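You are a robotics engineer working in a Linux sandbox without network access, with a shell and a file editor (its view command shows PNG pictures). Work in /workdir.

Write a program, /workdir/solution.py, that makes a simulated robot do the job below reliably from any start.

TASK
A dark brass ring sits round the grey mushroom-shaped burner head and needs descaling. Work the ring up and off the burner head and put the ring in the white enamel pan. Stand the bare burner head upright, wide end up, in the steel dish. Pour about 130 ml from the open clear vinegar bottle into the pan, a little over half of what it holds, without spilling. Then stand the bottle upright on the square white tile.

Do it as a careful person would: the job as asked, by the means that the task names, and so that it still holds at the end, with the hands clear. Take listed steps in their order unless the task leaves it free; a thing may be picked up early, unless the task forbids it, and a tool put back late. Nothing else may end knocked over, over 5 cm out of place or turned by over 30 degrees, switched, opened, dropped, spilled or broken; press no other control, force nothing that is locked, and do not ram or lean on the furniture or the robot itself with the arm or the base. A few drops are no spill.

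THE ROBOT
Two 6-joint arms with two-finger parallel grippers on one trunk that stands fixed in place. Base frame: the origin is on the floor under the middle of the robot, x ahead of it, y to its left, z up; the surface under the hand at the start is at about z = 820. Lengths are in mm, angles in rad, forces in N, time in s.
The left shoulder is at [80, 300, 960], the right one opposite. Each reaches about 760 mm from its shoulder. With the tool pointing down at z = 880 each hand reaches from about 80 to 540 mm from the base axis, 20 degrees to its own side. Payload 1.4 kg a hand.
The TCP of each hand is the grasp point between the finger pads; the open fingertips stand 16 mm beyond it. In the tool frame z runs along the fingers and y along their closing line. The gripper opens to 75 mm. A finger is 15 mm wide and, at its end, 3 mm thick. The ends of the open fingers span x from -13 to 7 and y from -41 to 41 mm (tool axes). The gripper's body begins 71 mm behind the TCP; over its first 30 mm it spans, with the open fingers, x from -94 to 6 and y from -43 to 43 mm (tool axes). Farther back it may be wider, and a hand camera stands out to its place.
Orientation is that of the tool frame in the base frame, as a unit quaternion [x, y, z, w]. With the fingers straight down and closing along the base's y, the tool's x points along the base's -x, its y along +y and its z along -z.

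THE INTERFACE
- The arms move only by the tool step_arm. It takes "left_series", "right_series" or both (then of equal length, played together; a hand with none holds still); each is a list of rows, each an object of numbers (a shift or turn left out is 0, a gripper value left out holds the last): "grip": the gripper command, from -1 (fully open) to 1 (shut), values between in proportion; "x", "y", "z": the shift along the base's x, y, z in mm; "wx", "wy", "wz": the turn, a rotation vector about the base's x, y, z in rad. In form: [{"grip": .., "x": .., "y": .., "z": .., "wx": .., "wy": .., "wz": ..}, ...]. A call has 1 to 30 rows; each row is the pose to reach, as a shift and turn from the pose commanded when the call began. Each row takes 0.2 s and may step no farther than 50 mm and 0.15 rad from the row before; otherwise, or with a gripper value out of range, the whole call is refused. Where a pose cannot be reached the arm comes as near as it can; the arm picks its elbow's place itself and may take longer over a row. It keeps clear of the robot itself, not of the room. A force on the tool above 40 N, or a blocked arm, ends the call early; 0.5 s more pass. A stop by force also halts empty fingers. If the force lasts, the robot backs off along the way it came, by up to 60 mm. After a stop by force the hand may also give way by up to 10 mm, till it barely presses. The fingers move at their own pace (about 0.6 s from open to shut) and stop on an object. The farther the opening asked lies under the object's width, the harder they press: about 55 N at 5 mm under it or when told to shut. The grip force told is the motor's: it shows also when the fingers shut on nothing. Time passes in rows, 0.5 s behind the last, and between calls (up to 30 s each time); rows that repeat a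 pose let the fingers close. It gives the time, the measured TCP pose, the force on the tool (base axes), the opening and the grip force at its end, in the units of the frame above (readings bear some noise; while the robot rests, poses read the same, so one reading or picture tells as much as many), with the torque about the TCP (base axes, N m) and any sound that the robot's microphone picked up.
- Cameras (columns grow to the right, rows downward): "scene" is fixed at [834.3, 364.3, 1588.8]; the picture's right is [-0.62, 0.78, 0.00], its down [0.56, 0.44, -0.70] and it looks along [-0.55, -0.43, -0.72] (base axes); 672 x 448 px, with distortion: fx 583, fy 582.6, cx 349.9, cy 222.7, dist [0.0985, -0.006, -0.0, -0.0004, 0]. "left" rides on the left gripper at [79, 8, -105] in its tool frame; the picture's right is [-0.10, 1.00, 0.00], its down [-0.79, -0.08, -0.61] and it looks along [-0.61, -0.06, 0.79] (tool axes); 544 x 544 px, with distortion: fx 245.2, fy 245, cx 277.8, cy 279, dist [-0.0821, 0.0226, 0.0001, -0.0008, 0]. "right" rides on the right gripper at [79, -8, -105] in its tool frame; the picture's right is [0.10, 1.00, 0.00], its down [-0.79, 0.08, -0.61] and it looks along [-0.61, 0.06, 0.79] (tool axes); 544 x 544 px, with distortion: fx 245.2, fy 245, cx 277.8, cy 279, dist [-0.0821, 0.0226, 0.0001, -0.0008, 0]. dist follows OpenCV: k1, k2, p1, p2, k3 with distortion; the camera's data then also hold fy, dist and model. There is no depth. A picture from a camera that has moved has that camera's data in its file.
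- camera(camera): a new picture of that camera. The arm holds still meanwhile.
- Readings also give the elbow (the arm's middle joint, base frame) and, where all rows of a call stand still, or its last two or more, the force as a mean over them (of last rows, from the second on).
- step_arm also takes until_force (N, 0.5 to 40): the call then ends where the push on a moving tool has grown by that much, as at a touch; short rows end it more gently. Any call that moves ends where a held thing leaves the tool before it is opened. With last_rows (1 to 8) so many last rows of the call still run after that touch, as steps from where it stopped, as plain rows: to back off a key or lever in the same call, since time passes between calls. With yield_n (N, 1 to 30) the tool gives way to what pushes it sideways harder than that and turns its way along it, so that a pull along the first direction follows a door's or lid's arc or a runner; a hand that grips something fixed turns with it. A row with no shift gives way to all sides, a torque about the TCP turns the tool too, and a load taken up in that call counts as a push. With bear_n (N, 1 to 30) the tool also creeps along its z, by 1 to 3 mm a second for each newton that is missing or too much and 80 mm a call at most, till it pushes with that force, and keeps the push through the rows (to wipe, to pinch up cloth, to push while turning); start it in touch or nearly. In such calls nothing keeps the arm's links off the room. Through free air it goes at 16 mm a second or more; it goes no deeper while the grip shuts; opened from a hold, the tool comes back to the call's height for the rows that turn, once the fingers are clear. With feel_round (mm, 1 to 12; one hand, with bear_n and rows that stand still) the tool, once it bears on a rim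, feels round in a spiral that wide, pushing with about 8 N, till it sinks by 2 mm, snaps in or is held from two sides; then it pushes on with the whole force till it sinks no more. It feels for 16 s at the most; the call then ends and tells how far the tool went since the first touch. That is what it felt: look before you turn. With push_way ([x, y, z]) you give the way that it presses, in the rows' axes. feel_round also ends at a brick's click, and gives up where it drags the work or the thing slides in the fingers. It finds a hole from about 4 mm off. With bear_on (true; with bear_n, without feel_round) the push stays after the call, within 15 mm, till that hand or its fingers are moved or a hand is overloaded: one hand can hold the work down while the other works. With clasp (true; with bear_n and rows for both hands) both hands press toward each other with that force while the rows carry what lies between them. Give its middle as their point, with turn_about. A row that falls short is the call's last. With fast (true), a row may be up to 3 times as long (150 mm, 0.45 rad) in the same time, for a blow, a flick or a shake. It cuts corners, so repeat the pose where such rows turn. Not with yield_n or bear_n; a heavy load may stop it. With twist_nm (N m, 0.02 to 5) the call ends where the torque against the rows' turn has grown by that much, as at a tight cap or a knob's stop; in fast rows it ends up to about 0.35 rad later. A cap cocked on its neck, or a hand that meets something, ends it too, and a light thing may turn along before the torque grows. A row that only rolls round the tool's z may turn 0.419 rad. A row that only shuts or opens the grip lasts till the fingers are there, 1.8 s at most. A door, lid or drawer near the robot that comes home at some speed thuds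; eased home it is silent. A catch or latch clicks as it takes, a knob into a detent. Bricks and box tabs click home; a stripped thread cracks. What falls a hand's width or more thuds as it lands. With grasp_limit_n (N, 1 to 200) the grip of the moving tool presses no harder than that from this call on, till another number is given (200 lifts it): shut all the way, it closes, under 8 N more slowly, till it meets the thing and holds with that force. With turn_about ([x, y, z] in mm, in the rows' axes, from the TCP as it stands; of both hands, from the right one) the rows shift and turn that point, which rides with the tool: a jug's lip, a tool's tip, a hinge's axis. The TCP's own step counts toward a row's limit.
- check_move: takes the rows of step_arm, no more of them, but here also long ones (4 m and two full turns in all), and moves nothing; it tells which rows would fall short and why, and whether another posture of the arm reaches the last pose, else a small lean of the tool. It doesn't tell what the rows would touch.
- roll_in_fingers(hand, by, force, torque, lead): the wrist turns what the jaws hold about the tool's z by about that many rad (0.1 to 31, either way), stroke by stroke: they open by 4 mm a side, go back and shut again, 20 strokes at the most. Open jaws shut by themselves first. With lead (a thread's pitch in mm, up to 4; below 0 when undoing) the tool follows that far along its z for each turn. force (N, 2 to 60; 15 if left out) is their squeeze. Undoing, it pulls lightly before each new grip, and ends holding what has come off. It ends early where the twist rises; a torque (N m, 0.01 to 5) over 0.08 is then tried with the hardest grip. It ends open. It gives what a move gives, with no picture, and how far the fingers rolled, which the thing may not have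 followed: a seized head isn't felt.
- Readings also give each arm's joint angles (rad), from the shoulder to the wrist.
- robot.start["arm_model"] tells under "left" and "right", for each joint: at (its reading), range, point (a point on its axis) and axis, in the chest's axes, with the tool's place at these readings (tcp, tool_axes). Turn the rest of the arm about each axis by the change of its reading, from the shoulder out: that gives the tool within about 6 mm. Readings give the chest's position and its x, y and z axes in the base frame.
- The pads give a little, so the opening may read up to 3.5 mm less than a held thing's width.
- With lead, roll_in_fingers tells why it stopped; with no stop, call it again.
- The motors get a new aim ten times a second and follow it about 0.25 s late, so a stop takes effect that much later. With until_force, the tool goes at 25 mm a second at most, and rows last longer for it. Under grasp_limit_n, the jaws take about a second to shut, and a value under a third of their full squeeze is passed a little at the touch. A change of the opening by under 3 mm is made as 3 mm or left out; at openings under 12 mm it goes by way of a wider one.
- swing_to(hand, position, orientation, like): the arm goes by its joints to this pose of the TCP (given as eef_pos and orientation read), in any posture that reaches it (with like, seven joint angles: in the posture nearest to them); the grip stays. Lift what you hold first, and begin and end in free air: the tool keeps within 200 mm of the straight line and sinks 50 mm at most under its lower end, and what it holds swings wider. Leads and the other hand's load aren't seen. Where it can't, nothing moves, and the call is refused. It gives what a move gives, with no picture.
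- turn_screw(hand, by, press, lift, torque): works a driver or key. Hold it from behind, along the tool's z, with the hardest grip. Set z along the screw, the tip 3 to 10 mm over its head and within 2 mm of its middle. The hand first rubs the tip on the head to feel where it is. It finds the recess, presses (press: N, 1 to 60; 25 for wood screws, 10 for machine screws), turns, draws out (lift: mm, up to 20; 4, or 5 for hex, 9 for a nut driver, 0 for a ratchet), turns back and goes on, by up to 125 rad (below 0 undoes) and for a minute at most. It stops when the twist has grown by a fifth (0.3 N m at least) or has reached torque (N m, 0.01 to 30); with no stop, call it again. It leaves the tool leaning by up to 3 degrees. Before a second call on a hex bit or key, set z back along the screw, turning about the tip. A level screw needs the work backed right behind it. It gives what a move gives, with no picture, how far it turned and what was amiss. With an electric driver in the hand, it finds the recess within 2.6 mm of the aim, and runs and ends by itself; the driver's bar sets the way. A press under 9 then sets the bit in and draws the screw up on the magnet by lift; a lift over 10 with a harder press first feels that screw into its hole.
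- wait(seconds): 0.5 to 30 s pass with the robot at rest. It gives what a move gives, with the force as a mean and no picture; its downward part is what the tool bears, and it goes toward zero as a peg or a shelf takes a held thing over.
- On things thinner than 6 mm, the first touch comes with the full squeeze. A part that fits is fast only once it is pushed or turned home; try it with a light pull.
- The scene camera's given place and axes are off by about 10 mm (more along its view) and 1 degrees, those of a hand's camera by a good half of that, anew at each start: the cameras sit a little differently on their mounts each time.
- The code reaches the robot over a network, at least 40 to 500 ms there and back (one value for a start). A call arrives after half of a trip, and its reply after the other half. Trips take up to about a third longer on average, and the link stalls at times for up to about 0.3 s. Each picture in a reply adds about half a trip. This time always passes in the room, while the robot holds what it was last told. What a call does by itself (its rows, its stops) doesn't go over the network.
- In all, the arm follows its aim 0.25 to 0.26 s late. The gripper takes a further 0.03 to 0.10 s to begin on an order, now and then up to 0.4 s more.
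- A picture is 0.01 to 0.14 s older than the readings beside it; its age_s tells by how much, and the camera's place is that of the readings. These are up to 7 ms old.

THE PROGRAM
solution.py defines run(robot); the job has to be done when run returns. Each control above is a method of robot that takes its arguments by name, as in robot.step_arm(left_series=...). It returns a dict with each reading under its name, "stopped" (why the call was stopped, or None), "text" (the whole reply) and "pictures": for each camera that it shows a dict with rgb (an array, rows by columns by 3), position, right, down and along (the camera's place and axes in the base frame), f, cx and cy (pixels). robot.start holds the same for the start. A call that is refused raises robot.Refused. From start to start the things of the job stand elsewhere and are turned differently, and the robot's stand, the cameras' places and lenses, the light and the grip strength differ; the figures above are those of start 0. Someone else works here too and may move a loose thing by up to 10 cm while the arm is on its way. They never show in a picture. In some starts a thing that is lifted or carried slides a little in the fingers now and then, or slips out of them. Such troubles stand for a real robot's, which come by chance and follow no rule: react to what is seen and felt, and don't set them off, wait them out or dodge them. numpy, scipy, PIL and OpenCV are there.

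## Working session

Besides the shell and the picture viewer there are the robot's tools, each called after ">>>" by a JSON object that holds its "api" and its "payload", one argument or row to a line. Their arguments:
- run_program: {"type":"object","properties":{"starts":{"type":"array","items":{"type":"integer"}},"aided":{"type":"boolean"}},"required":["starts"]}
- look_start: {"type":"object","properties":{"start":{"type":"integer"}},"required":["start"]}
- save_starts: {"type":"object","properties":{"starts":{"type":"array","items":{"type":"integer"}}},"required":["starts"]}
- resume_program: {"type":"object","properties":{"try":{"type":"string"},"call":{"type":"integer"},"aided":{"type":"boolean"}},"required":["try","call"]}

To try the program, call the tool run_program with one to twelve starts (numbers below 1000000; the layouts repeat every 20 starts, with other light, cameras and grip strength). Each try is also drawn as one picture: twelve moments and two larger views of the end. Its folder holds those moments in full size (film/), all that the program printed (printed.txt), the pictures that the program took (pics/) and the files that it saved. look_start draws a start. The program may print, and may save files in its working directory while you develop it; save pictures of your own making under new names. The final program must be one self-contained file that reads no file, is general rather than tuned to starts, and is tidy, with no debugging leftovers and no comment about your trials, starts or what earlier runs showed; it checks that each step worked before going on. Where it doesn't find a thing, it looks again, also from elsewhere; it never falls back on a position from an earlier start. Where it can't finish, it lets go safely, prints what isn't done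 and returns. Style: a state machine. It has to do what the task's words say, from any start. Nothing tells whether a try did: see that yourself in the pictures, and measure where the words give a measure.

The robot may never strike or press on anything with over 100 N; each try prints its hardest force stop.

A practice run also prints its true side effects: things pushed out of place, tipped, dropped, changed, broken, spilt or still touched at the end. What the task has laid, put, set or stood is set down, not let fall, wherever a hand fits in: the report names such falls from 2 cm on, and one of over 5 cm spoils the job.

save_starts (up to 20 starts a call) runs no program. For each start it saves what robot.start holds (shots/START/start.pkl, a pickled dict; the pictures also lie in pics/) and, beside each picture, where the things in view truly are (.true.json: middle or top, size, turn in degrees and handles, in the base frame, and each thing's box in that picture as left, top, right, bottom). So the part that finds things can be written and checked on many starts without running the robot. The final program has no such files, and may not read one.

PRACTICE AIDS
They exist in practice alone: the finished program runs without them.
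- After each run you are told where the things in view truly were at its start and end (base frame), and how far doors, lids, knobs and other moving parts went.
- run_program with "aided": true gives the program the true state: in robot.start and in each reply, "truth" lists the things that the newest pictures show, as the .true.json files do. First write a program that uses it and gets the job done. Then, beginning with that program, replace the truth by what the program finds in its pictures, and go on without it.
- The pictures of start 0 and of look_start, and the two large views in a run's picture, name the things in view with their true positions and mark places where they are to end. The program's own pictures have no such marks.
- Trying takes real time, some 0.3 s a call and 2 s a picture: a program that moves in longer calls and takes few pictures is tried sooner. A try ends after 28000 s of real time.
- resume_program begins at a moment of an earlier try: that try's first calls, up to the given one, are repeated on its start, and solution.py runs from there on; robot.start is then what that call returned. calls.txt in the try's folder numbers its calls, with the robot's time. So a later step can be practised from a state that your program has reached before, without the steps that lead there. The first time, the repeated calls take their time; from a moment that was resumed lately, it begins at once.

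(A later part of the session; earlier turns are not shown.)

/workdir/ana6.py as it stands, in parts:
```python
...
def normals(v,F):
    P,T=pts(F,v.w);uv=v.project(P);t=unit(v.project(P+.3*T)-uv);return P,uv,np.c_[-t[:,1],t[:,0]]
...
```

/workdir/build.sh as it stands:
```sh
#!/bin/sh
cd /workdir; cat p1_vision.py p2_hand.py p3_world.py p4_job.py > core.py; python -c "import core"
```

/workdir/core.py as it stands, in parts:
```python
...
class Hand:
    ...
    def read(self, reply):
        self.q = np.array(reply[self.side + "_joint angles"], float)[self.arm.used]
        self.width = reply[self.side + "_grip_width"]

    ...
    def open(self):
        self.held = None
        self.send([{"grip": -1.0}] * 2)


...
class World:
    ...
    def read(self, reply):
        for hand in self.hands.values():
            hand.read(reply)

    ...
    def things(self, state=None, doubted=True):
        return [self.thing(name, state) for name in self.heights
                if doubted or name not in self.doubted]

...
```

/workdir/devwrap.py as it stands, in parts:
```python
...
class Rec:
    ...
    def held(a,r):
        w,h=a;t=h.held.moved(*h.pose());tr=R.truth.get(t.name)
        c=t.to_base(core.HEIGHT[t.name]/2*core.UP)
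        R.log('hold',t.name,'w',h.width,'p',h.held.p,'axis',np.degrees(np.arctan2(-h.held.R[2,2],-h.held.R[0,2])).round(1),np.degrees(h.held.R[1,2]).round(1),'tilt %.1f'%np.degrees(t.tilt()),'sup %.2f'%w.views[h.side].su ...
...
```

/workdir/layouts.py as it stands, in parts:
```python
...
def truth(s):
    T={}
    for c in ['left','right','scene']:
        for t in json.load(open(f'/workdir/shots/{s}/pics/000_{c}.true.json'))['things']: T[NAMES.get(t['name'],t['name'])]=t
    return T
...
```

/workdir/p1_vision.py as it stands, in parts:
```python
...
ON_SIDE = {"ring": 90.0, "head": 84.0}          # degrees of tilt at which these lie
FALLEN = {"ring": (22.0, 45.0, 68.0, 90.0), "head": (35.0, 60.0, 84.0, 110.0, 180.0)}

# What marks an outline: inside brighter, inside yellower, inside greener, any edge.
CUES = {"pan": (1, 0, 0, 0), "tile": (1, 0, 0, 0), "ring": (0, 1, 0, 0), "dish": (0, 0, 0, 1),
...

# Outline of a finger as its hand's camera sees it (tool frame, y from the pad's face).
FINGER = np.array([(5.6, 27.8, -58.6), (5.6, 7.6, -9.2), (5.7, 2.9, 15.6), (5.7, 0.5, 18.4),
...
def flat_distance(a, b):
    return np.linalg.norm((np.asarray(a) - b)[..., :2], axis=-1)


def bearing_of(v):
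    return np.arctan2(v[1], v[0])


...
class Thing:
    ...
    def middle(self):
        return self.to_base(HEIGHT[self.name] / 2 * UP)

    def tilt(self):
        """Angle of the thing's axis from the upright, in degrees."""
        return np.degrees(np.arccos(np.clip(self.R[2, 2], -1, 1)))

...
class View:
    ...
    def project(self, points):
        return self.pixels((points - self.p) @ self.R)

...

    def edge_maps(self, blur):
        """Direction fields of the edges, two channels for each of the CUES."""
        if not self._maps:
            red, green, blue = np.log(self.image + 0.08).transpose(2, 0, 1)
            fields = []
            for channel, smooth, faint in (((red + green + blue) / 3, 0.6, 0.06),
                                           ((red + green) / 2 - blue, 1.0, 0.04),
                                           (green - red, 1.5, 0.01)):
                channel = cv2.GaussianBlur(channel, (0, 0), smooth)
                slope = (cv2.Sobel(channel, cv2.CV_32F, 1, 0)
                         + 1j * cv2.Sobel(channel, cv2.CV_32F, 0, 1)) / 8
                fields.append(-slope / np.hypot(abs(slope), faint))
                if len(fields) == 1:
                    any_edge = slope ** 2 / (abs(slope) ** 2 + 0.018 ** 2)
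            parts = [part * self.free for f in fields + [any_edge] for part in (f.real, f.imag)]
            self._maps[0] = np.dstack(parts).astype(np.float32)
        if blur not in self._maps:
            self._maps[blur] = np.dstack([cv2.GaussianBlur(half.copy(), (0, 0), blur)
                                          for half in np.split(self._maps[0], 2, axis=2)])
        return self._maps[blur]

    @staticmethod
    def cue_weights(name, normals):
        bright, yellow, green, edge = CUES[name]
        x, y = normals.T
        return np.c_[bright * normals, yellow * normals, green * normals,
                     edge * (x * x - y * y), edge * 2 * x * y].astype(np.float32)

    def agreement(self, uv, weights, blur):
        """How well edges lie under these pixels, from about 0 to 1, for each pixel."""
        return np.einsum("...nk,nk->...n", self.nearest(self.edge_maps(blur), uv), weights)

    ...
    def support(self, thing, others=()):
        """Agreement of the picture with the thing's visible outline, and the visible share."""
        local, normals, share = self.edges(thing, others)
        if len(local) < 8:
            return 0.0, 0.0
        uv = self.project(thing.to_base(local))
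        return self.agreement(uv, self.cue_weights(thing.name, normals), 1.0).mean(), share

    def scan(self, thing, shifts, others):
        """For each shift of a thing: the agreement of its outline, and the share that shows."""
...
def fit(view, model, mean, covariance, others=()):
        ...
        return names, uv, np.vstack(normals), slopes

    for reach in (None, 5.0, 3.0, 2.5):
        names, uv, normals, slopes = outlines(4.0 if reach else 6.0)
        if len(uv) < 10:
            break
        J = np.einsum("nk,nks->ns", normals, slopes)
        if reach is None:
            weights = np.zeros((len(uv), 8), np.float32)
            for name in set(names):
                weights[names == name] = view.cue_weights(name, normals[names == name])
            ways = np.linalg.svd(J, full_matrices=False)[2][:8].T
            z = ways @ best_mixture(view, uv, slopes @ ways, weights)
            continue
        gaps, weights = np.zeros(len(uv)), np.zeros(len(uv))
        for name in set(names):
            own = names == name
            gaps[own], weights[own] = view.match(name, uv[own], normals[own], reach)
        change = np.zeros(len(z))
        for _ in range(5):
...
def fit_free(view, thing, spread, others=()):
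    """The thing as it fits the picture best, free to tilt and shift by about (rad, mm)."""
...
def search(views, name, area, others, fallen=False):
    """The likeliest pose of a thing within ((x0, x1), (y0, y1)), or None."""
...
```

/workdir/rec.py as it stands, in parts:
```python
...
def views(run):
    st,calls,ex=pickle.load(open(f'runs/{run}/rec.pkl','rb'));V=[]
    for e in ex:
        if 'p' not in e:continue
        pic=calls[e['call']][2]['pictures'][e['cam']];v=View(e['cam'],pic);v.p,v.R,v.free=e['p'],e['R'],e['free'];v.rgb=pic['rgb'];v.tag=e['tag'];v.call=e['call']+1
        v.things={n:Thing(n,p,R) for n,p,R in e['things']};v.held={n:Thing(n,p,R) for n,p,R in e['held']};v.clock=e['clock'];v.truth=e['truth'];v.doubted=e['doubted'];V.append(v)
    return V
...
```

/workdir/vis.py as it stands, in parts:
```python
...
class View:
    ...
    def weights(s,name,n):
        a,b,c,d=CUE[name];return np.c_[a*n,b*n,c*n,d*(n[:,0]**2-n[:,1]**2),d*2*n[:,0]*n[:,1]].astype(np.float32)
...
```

View /workdir/v/a.png

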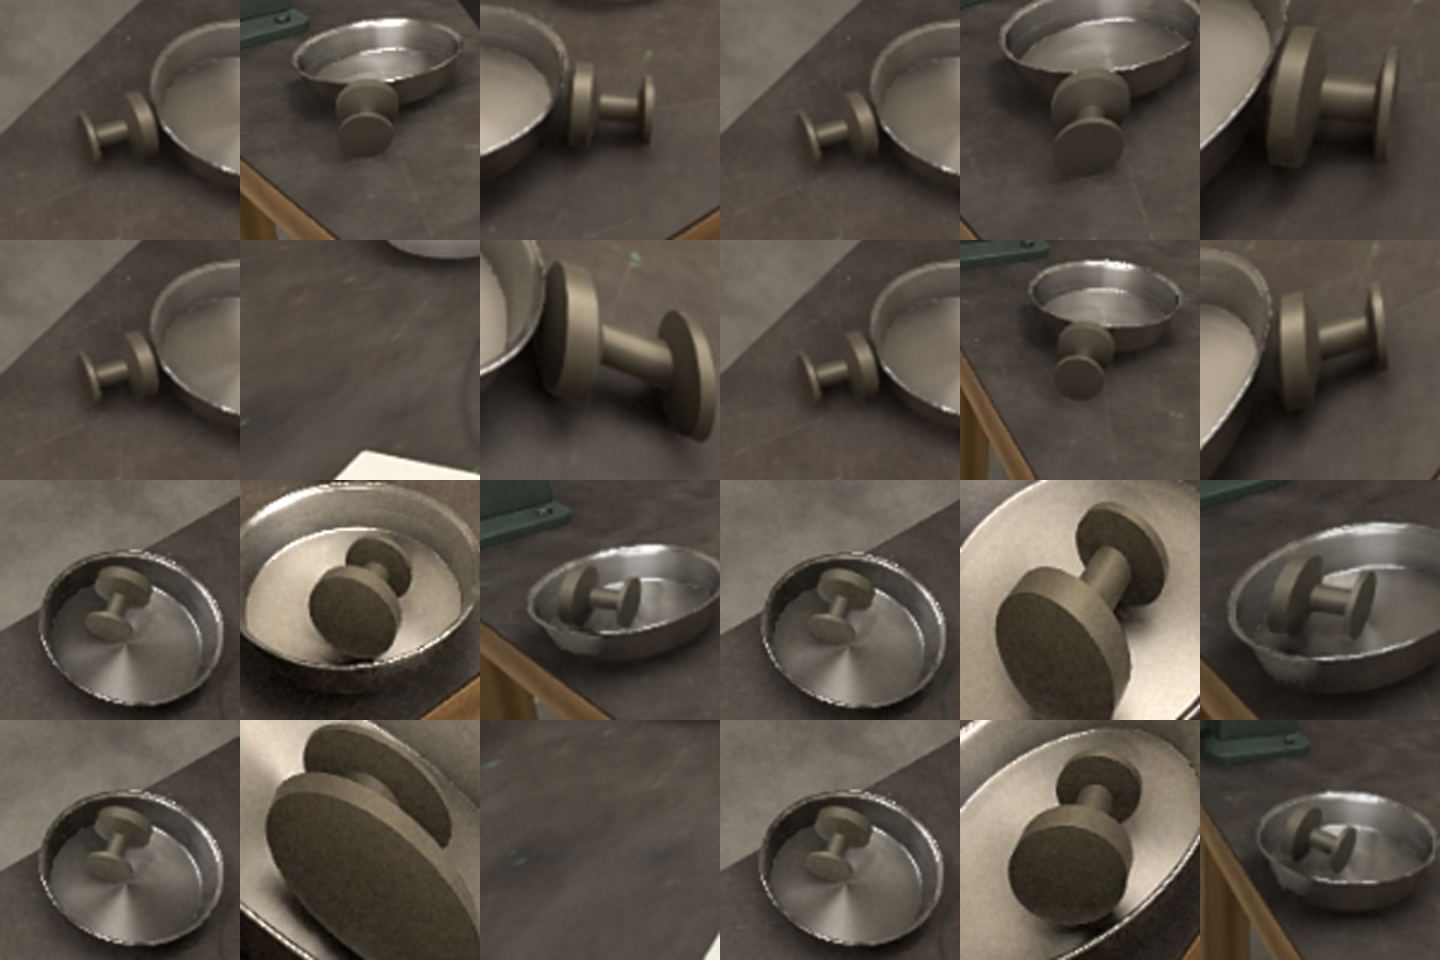

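```bash
cd /workdir; sed -i 's/import glob,os,matplotlib.*/import glob,os/; /^f,ax=plt/,$d' ana15.py; cat >> ana15.py <<'E'
F=lambda x:np.array([(x[0]+x[1])/2-x[2],x[1]-x[0],x.mean()])
np.set_printoptions(precision=2)
for k in('white','head','table','dish'):
    A=np.array([F(np.median(d[k],0)) for d in D if d[k] is not None]);B=np.array([F(np.median(d[k],0)-np.median(d['white'],0)) for d in D if d[k] is not None and d['white'] is not None])
    print(k,len(A),'raw',np.percentile(A,(5,50,95),axis=0).T.round(2).tolist(),'rel',np.percentile(B,(5,50,95),axis=0).T.round(2).tolist())
for k in('table','dish'):
    B=np.array([F(np.median(d['head'],0)-np.median(d[k],0)) for d in D if d[k] is not None and d['head'] is not None]);print('head-',k,np.percentile(B,(5,50,95),axis=0).T.round(3).tolist())
E
python3 ana15.py; python3 - <<'E'
from rec import *
ims=[]
for run in ('009_start25','009_start23'):
    for v in [v for v in views(run) if v.call>60][:3]:
        L=np.log(cv2.GaussianBlur(v.image,(0,0),1.2)+.03);y=(L[...,0]+L[...,1])/2-L[...,2];g=L[...,1]-L[...,0]
        u=v.project(np.array(v.truth['head']['centre']));x0,y0=np.clip(u.astype(int),110,np.array(v.rgb.shape[1::-1])-110)
        col=[]
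        for m in (y*3,(y+2*g)*4,(y+4*g)*3):
            m=m[y0-110:y0+110,x0-110:x0+110];col.append(np.clip(110+(m-np.median(m))*200,0,255).astype(np.uint8))
        ims.append(np.vstack(col))
cv2.imwrite('v/a.png',np.hstack(ims))
E
```

```text
white 56 raw [[0.09, 0.13, 0.21], [-0.11, -0.06, -0.02], [-1.35, -0.89, -0.25]] rel [[0.0, 0.0, 0.0], [0.0, 0.0, 0.0], [0.0, 0.0, 0.0]]
head 56 raw [[0.18, 0.21, 0.26], [-0.11, -0.08, -0.05], [-1.05, -0.92, -0.74]] rel [[0.01, 0.08, 0.11], [-0.04, -0.03, -0.0], [-0.65, -0.08, 0.46]]
table 56 raw [[0.13, 0.16, 0.2], [-0.13, -0.1, -0.07], [-1.34, -1.17, -0.95]] rel [[-0.03, 0.03, 0.05], [-0.05, -0.04, -0.02], [-0.77, -0.35, 0.16]]
dish 51 raw [[0.07, 0.13, 0.19], [-0.11, -0.06, -0.02], [-1.37, -0.82, -0.03]] rel [[-0.08, -0.02, 0.06], [-0.05, -0.0, 0.03], [-0.59, 0.09, 0.77]]
head- table [[0.034, 0.049, 0.067], [-0.0, 0.018, 0.03], [0.158, 0.268, 0.339]]
head- dish [[0.011, 0.083, 0.15], [-0.062, -0.021, 0.026], [-0.667, -0.165, 0.523]]
```

View /workdir/v/a.png

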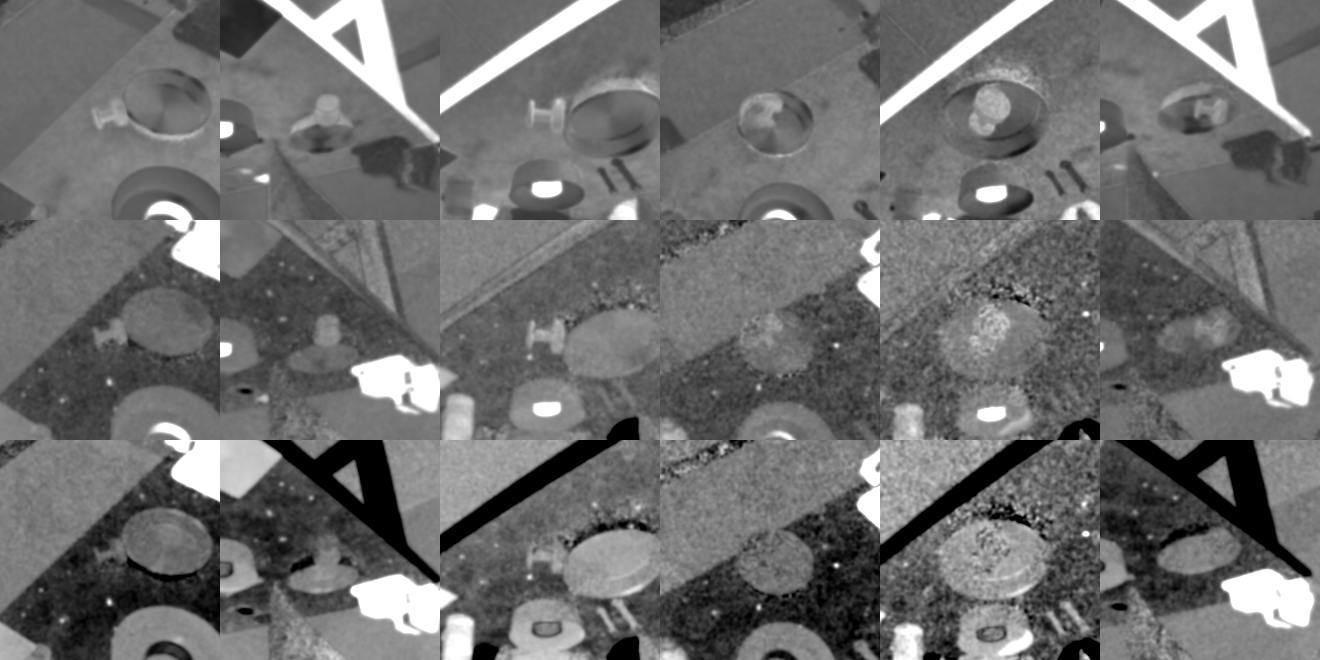

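```bash
cd /workdir; python3 - <<'E'
s=open('p1_vision.py').read()
a=s.index('# What marks an outline');b=s.index('# Outline of a finger')
s=s[:a]+'''# What marks an outline: inside brighter, inside yellower, inside greener, inside olive, any edge.
CUES = {"pan": (1, 0, 0, 0, 0), "tile": (1, 0, 0, 0, 0), "ring": (0, 1, 0, 0, 0),
        "dish": (0, 0, 0, 0, 1), "head": (0, 0, 0, 0.6, 0.4), "bottle": (0, 0, 0.4, 0, 0.6),
        "finger": (-1, 0, 0, 0, 0)}
OLIVE=[(-0.02, 0.12, 0.3), (0.0, 0.14, 0.0),1.2,0.005]

'''+s[b:]
a=s.index('    def edge_maps');b=s.index('    def agreement')
s=s[:a]+'''    def edge_maps(self, blur):
        """Direction fields of the edges, two channels for each of the CUES."""
        if not self._maps:
            red, green, blue = np.log(self.image + 0.08).transpose(2, 0, 1)
            olive = cv2.GaussianBlur(1.5 * green - 0.5 * red - blue, (0, 0), OLIVE[2])
            olive = np.interp(olive - np.median(olive), OLIVE[0], OLIVE[1])
            fields = []
            for channel, smooth, faint in (((red + green + blue) / 3, 0.6, 0.06),
                                           ((red + green) / 2 - blue, 1.0, 0.04),
                                           (green - red, 1.5, 0.01),
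                                           (olive.astype(np.float32), 1.0, OLIVE[3])):
                channel = cv2.GaussianBlur(channel, (0, 0), smooth)
                slope = (cv2.Sobel(channel, cv2.CV_32F, 1, 0)
                         + 1j * cv2.Sobel(channel, cv2.CV_32F, 0, 1)) / 8
                fields.append(-slope / np.hypot(abs(slope), faint))
                if len(fields) == 1:
                    any_edge = slope ** 2 / (abs(slope) ** 2 + 0.018 ** 2)
            parts = [part * self.free for f in fields + [any_edge] for part in (f.real, f.imag)]
            self._maps[0] = np.dstack(parts).astype(np.float32)
        if blur not in self._maps:
            self._maps[blur] = cv2.GaussianBlur(self._maps[0], (0, 0), blur)
        return self._maps[blur]

    @staticmethod
    def cue_weights(name, normals):
        *signed, edge = CUES[name]
        x, y = normals.T
        return np.c_[np.kron(signed, normals), edge * (x * x - y * y), edge * 2 * x * y].astype(np.float32)

'''+s[b:]
s=s.replace('''FALLEN = {"ring": (22.0, 45.0, 68.0, 90.0), "head": (35.0, 60.0, 84.0, 110.0, 180.0)}''','''FALLEN = {"ring": (22.0, 45.0, 68.0, 90.0), "head": (84.0, 180.0)}''')
open('p1_vision.py','w').write(s)
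E
./build.sh; cat > t_fallen.py <<'E'
from rec import *
import time,sys,core
def merit(vs,t,T):
    a,b=np.sum([v.scan(t,np.zeros((1,3)),T) for v in vs],0);return float((a/(b+.35))[0])
S=[]
for run in ('009_start25','009_start23'):
    V=[v for v in views(run) if v.call>60][:12]
    S+=[(run,V[k:k+3]) for k in (0,3,6)]
for cue in ((0,0,0,.6,.4),(0,0,0,1,0)):
  core.CUES['head']=cue
  for run,vs in S:
    T=[t for n,t in vs[0].things.items() if n!='head'];c=vs[0].things['head'].p
    t0=time.time();f=search(vs,'head',[(x-168,x+168) for x in c[:2]],T,True);g=search(vs,'head',[(x-168,x+168) for x in c[:2]],T);h=search(vs,'head',[(560,730),(-150,100)],T,True)
    print(run,f.middle()-vs[0].truth['head']['centre'],'tilt %.0f yaw %.0f'%(f.tilt(),np.degrees(bearing_of(f.R[:,2]))),'merit %.2f upright %.2f (%d off) false %.2f'%(merit(vs,f,T),merit(vs,g,T),flat_distance(g.p,f.middle()),merit(vs,h,T)),[int(100*v.support(fit_free(v,f,(.1,3),T),T)[0]) for v in vs],'%.1fs'%(time.time()-t0))
E
python3 t_fallen.py
```

```text
Traceback (most recent call last):
  File "/workdir/t_fallen.py", line 14, in <module>
    print(run,f.middle()-vs[0].truth['head']['centre'],'tilt %.0f yaw %.0f'%(f.tilt(),np.degrees(bearing_of(f.R[:,2]))),'merit %.2f upright %.2f (%d off) false %.2f'%(merit(vs,f,T),merit(vs,g,T),flat_distance(g.p,f.middle()),merit(vs,h,T)),[int(100*v.support(fit_free(v,f,(.1,3),T),T)[0]) for v in vs],'%.1fs'%(time.time()-t0))
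                                                                                                                                                                                                                                                                   ~~~~~~~~^^^^^^^^^^^^^^
  File "/workdir/core.py", line 470, in fit_free
    return model(fit(view, model, np.zeros(6), np.diag(np.repeat(spread, 3) ** 2), others)[0])[1][0]
                 ~~~^^^^^^^^^^^^^^^^^^^^^^^^^^^^^^^^^^^^^^^^^^^^^^^^^^^^^^^^^^^^^^^^^^^^^^
  File "/workdir/core.py", line 428, in fit
    weights[names == name] = view.cue_weights(name, normals[names == name])
    ~~~~~~~^^^^^^^^^^^^^^^
ValueError: shape mismatch: value array of shape (31,10) could not be broadcast to indexing result of shape (31,8)
```

```bash
cd /workdir; python3 - <<'E'
s=open('p1_vision.py').read()
s=s.replace('''            weights = np.zeros((len(uv), 8), np.float32)
            for name in set(names):
                weights[names == name] = view.cue_weights(name, normals[names == name])
''','''            weights = np.vstack([view.cue_weights(name, normals[names == name])
                                 for name in dict.fromkeys(names)])
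''')
open('p1_vision.py','w').write(s)
E
./build.sh; python3 t_fallen.py
```

```text
009_start25 [ 1.6 -9.5 -0.3] tilt 84 yaw 60 merit 0.39 upright 0.21 (5 off) false 0.21 [61, 63, 48] 8.9s
009_start25 [ 5.6 -9.5 -0.3] tilt 84 yaw 60 merit 0.40 upright 0.24 (5 off) false 0.20 [60, 60, 58] 9.2s
009_start25 [ 1.6 -9.5 -0.3] tilt 84 yaw 60 merit 0.39 upright 0.17 (244 off) false 0.23 [61, 0, 64] 9.0s
009_start23 [ 0.4 -6.4 -0.3] tilt 84 yaw 120 merit 0.40 upright 0.22 (4 off) false 0.20 [56, 68, 59] 8.5s
009_start23 [ 0.4 -6.4 -0.3] tilt 84 yaw 120 merit 0.38 upright 0.19 (4 off) false 0.20 [55, 73, 54] 8.2s
009_start23 [ 0.4 -2.4 -0.3] tilt 84 yaw 120 merit 0.36 upright 0.23 (5 off) false 0.20 [56, 69, 0] 7.5s
009_start25 [ 1.6 -9.5 -0.3] tilt 84 yaw 60 merit 0.49 upright 0.24 (5 off) false 0.26 [75, 71, 57] 8.0s
009_start25 [ 5.6 -9.5 -0.3] tilt 84 yaw 60 merit 0.50 upright 0.28 (5 off) false 0.22 [73, 66, 74] 8.4s
009_start25 [ 1.6 -9.5 -0.3] tilt 84 yaw 60 merit 0.48 upright 0.15 (244 off) false 0.23 [75, 0, 68] 8.3s
009_start23 [ 0.4 -6.4 -0.3] tilt 84 yaw 120 merit 0.47 upright 0.27 (4 off) false 0.25 [63, 65, 69] 8.1s
009_start23 [ 0.4 -6.4 -0.3] tilt 84 yaw 120 merit 0.43 upright 0.21 (22 off) false 0.24 [60, 69, 61] 8.5s
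009_start23 [ 0.4 -2.4 -0.3] tilt 84 yaw 120 merit 0.40 upright 0.27 (5 off) false 0.24 [61, 61, 0] 7.8s
```

```bash
cd /workdir; cat > ana16.py <<'E'
from rec import *
import glob,os,core
runs=[os.path.basename(os.path.dirname(f)) for f in sorted(glob.glob('runs/013*/rec.pkl')+glob.glob('runs/009*/rec.pkl'))]
VAR=[((0,0,.2,0,.8),1.2,.005),((0,0,0,.6,.4),1.2,.005),((0,0,0,.6,.4),1.2,.003),((0,0,0,.6,.4),0.6,.005),((0,0,0,.8,.2),1.2,.005)]
out={}
for run in runs:
    V=views(run);L=[V[k:k+3] for k in range(len(V)-2) if V[k].camera=='scene' and V[k+1].camera!='scene' and V[k+2].camera!='scene' and V[k+2].call==V[k].call+2]
    for vs in L[:16]:
        T=vs[0].things
        for v in vs:v.blockers=list(v.held.values())
        if 'head' in vs[0].held:cat='held'
        elif 'head' not in T or 'head' in vs[0].doubted:continue
        elif 'ring' in T and flat_distance(T['ring'].p,T['head'].p)<30:cat='inring'
        elif 'dish' in T and flat_distance(T['dish'].p,T['head'].p)<60:cat='dish'
        else:cat='bare'
        row=[]
        for cue,sm,faint in VAR:
            core.CUES['head']=cue;core.OLIVE[2:]=sm,faint
            for v in vs:v._maps={}
            if cat=='held':row.append(vs[2].support(vs[2].held['head'])[0]);continue
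            s,h=np.array([v.support(T['head'],list(T.values())) for v in vs]).T;row.append(s@h/max(h.sum(),1e-6))
        for v in vs:v._maps={}
        out.setdefault(cat,[]).append(row)
np.set_printoptions(precision=2)
for c,r in out.items():print(c,len(r),'\n',np.percentile(r,(0,5,50),axis=0))
E
time python3 ana16.py
```

```text
inring 60 
 [[0.53 0.2  0.19 0.22 0.04]
 [0.56 0.22 0.21 0.23 0.06]
 [0.62 0.26 0.26 0.27 0.12]]
bare 121 
 [[0.31 0.52 0.55 0.49 0.54]
 [0.36 0.54 0.57 0.53 0.56]
 [0.43 0.59 0.62 0.58 0.62]]
held 35 
 [[0.36 0.41 0.42 0.41 0.35]
 [0.37 0.44 0.46 0.43 0.42]
 [0.43 0.51 0.55 0.5  0.5 ]]
dish 75 
 [[0.27 0.4  0.42 0.38 0.4 ]
 [0.33 0.55 0.58 0.53 0.57]
 [0.38 0.59 0.62 0.58 0.61]]
real	2m7.178s
user	2m3.695s
sys	0m3.402s
```

```bash
cd /workdir; python3 - <<'E'
s=open('p1_vision.py').read()
s=s.replace("OLIVE=[(-0.02, 0.12, 0.3), (0.0, 0.14, 0.0),1.2,0.005]\n","")
s=s.replace("(0, 0), OLIVE[2])","(0, 0), 1.2)").replace("OLIVE[0], OLIVE[1])","(-0.02, 0.12, 0.3), (0.0, 0.14, 0.0))").replace("OLIVE[3]","0.004")
open('p1_vision.py','w').write(s)
E
./build.sh; cat > ana17.py <<'E'
from rec import *
import glob,os,core
runs=[os.path.basename(os.path.dirname(f)) for f in sorted(glob.glob('runs/013*/rec.pkl')+glob.glob('runs/009*/rec.pkl'))]
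def merit(vs,t,T):
    a,b=np.sum([v.scan(t,np.zeros((1,3)),T) for v in vs],0);return float((a/(b+.35))[0])
for run in runs[::2]:
    V=views(run);L=[V[k:k+3] for k in range(len(V)-2) if V[k].camera=='scene' and V[k+1].camera!='scene' and V[k+2].camera!='scene' and V[k+2].call==V[k].call+2]
    L=[vs for vs in L if vs[0].tag=='release' and 'head' in vs[0].things and not vs[0].doubted]
    for vs in L[1:4:2]:
      for name,tilts in(('head',(0,180,84,35)),('ring',(0,22,45,90))):
        T=[t for n,t in vs[0].things.items() if n!=name];c=vs[0].things[name].p+[1,-1,0];o=[]
        for tilt in tilts:
            core.FALLEN[name]=(tilt,);f=search(vs,name,[(x-28,x+28) for x in c[:2]],T,True);o.append(merit(vs,f,T))
        print(run,name,(100*np.array(o)).astype(int),end=' | ')
    print()
    del V,L
E
time python3 ana17.py
```

```text
009_start21 head [47 37 24 25] | 009_start21 ring [62 48 36 33] | 009_start21 head [42 35 17 28] | 009_start21 ring [61 48 36 33] | 
009_start23 head [46 41 20 30] | 009_start23 ring [52 43 35 23] | 
009_start25 head [47 42 24 27] | 009_start25 ring [60 48 37 33] | 
009_start27 head [43 32 20 20] | 009_start27 ring [58 47 35 30] | 009_start27 head [43 29 19 22] | 009_start27 ring [56 45 34 29] | 
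013_start23 head [46 41 22 30] | 013_start23 ring [52 43 35 23] | 013_start23 head [41 33 18 23] | 013_start23 ring [52 42 35 23] | 
013_start30 head [45 33 22 22] | 013_start30 ring [65 49 37 36] | 013_start30 head [40 30 23 22] | 013_start30 ring [65 50 38 36] | 
013_start32 head [49 38 27 30] | 013_start32 ring [59 48 35 33] | 013_start32 head [45 36 20 31] | 013_start32 ring [59 48 35 34] | 
013_start36 head [47 36 25 24] | 013_start36 ring [63 49 34 36] | 013_start36 head [43 31 21 23] | 013_start36 ring [63 48 35 36] | 
013_start38 head [44 37 20 27] | 013_start38 ring [57 47 38 31] | 013_start38 head [43 33 20 22] | 013_start38 ring [58 46 40 31] | 
013_start45 head [47 40 24 29] | 013_start45 ring [57 47 37 29] | 013_start45 head [44 36 18 30] | 013_start45 ring [56 46 37 29] | 
real	0m15.312s
user	0m14.039s
sys	0m1.347s
```

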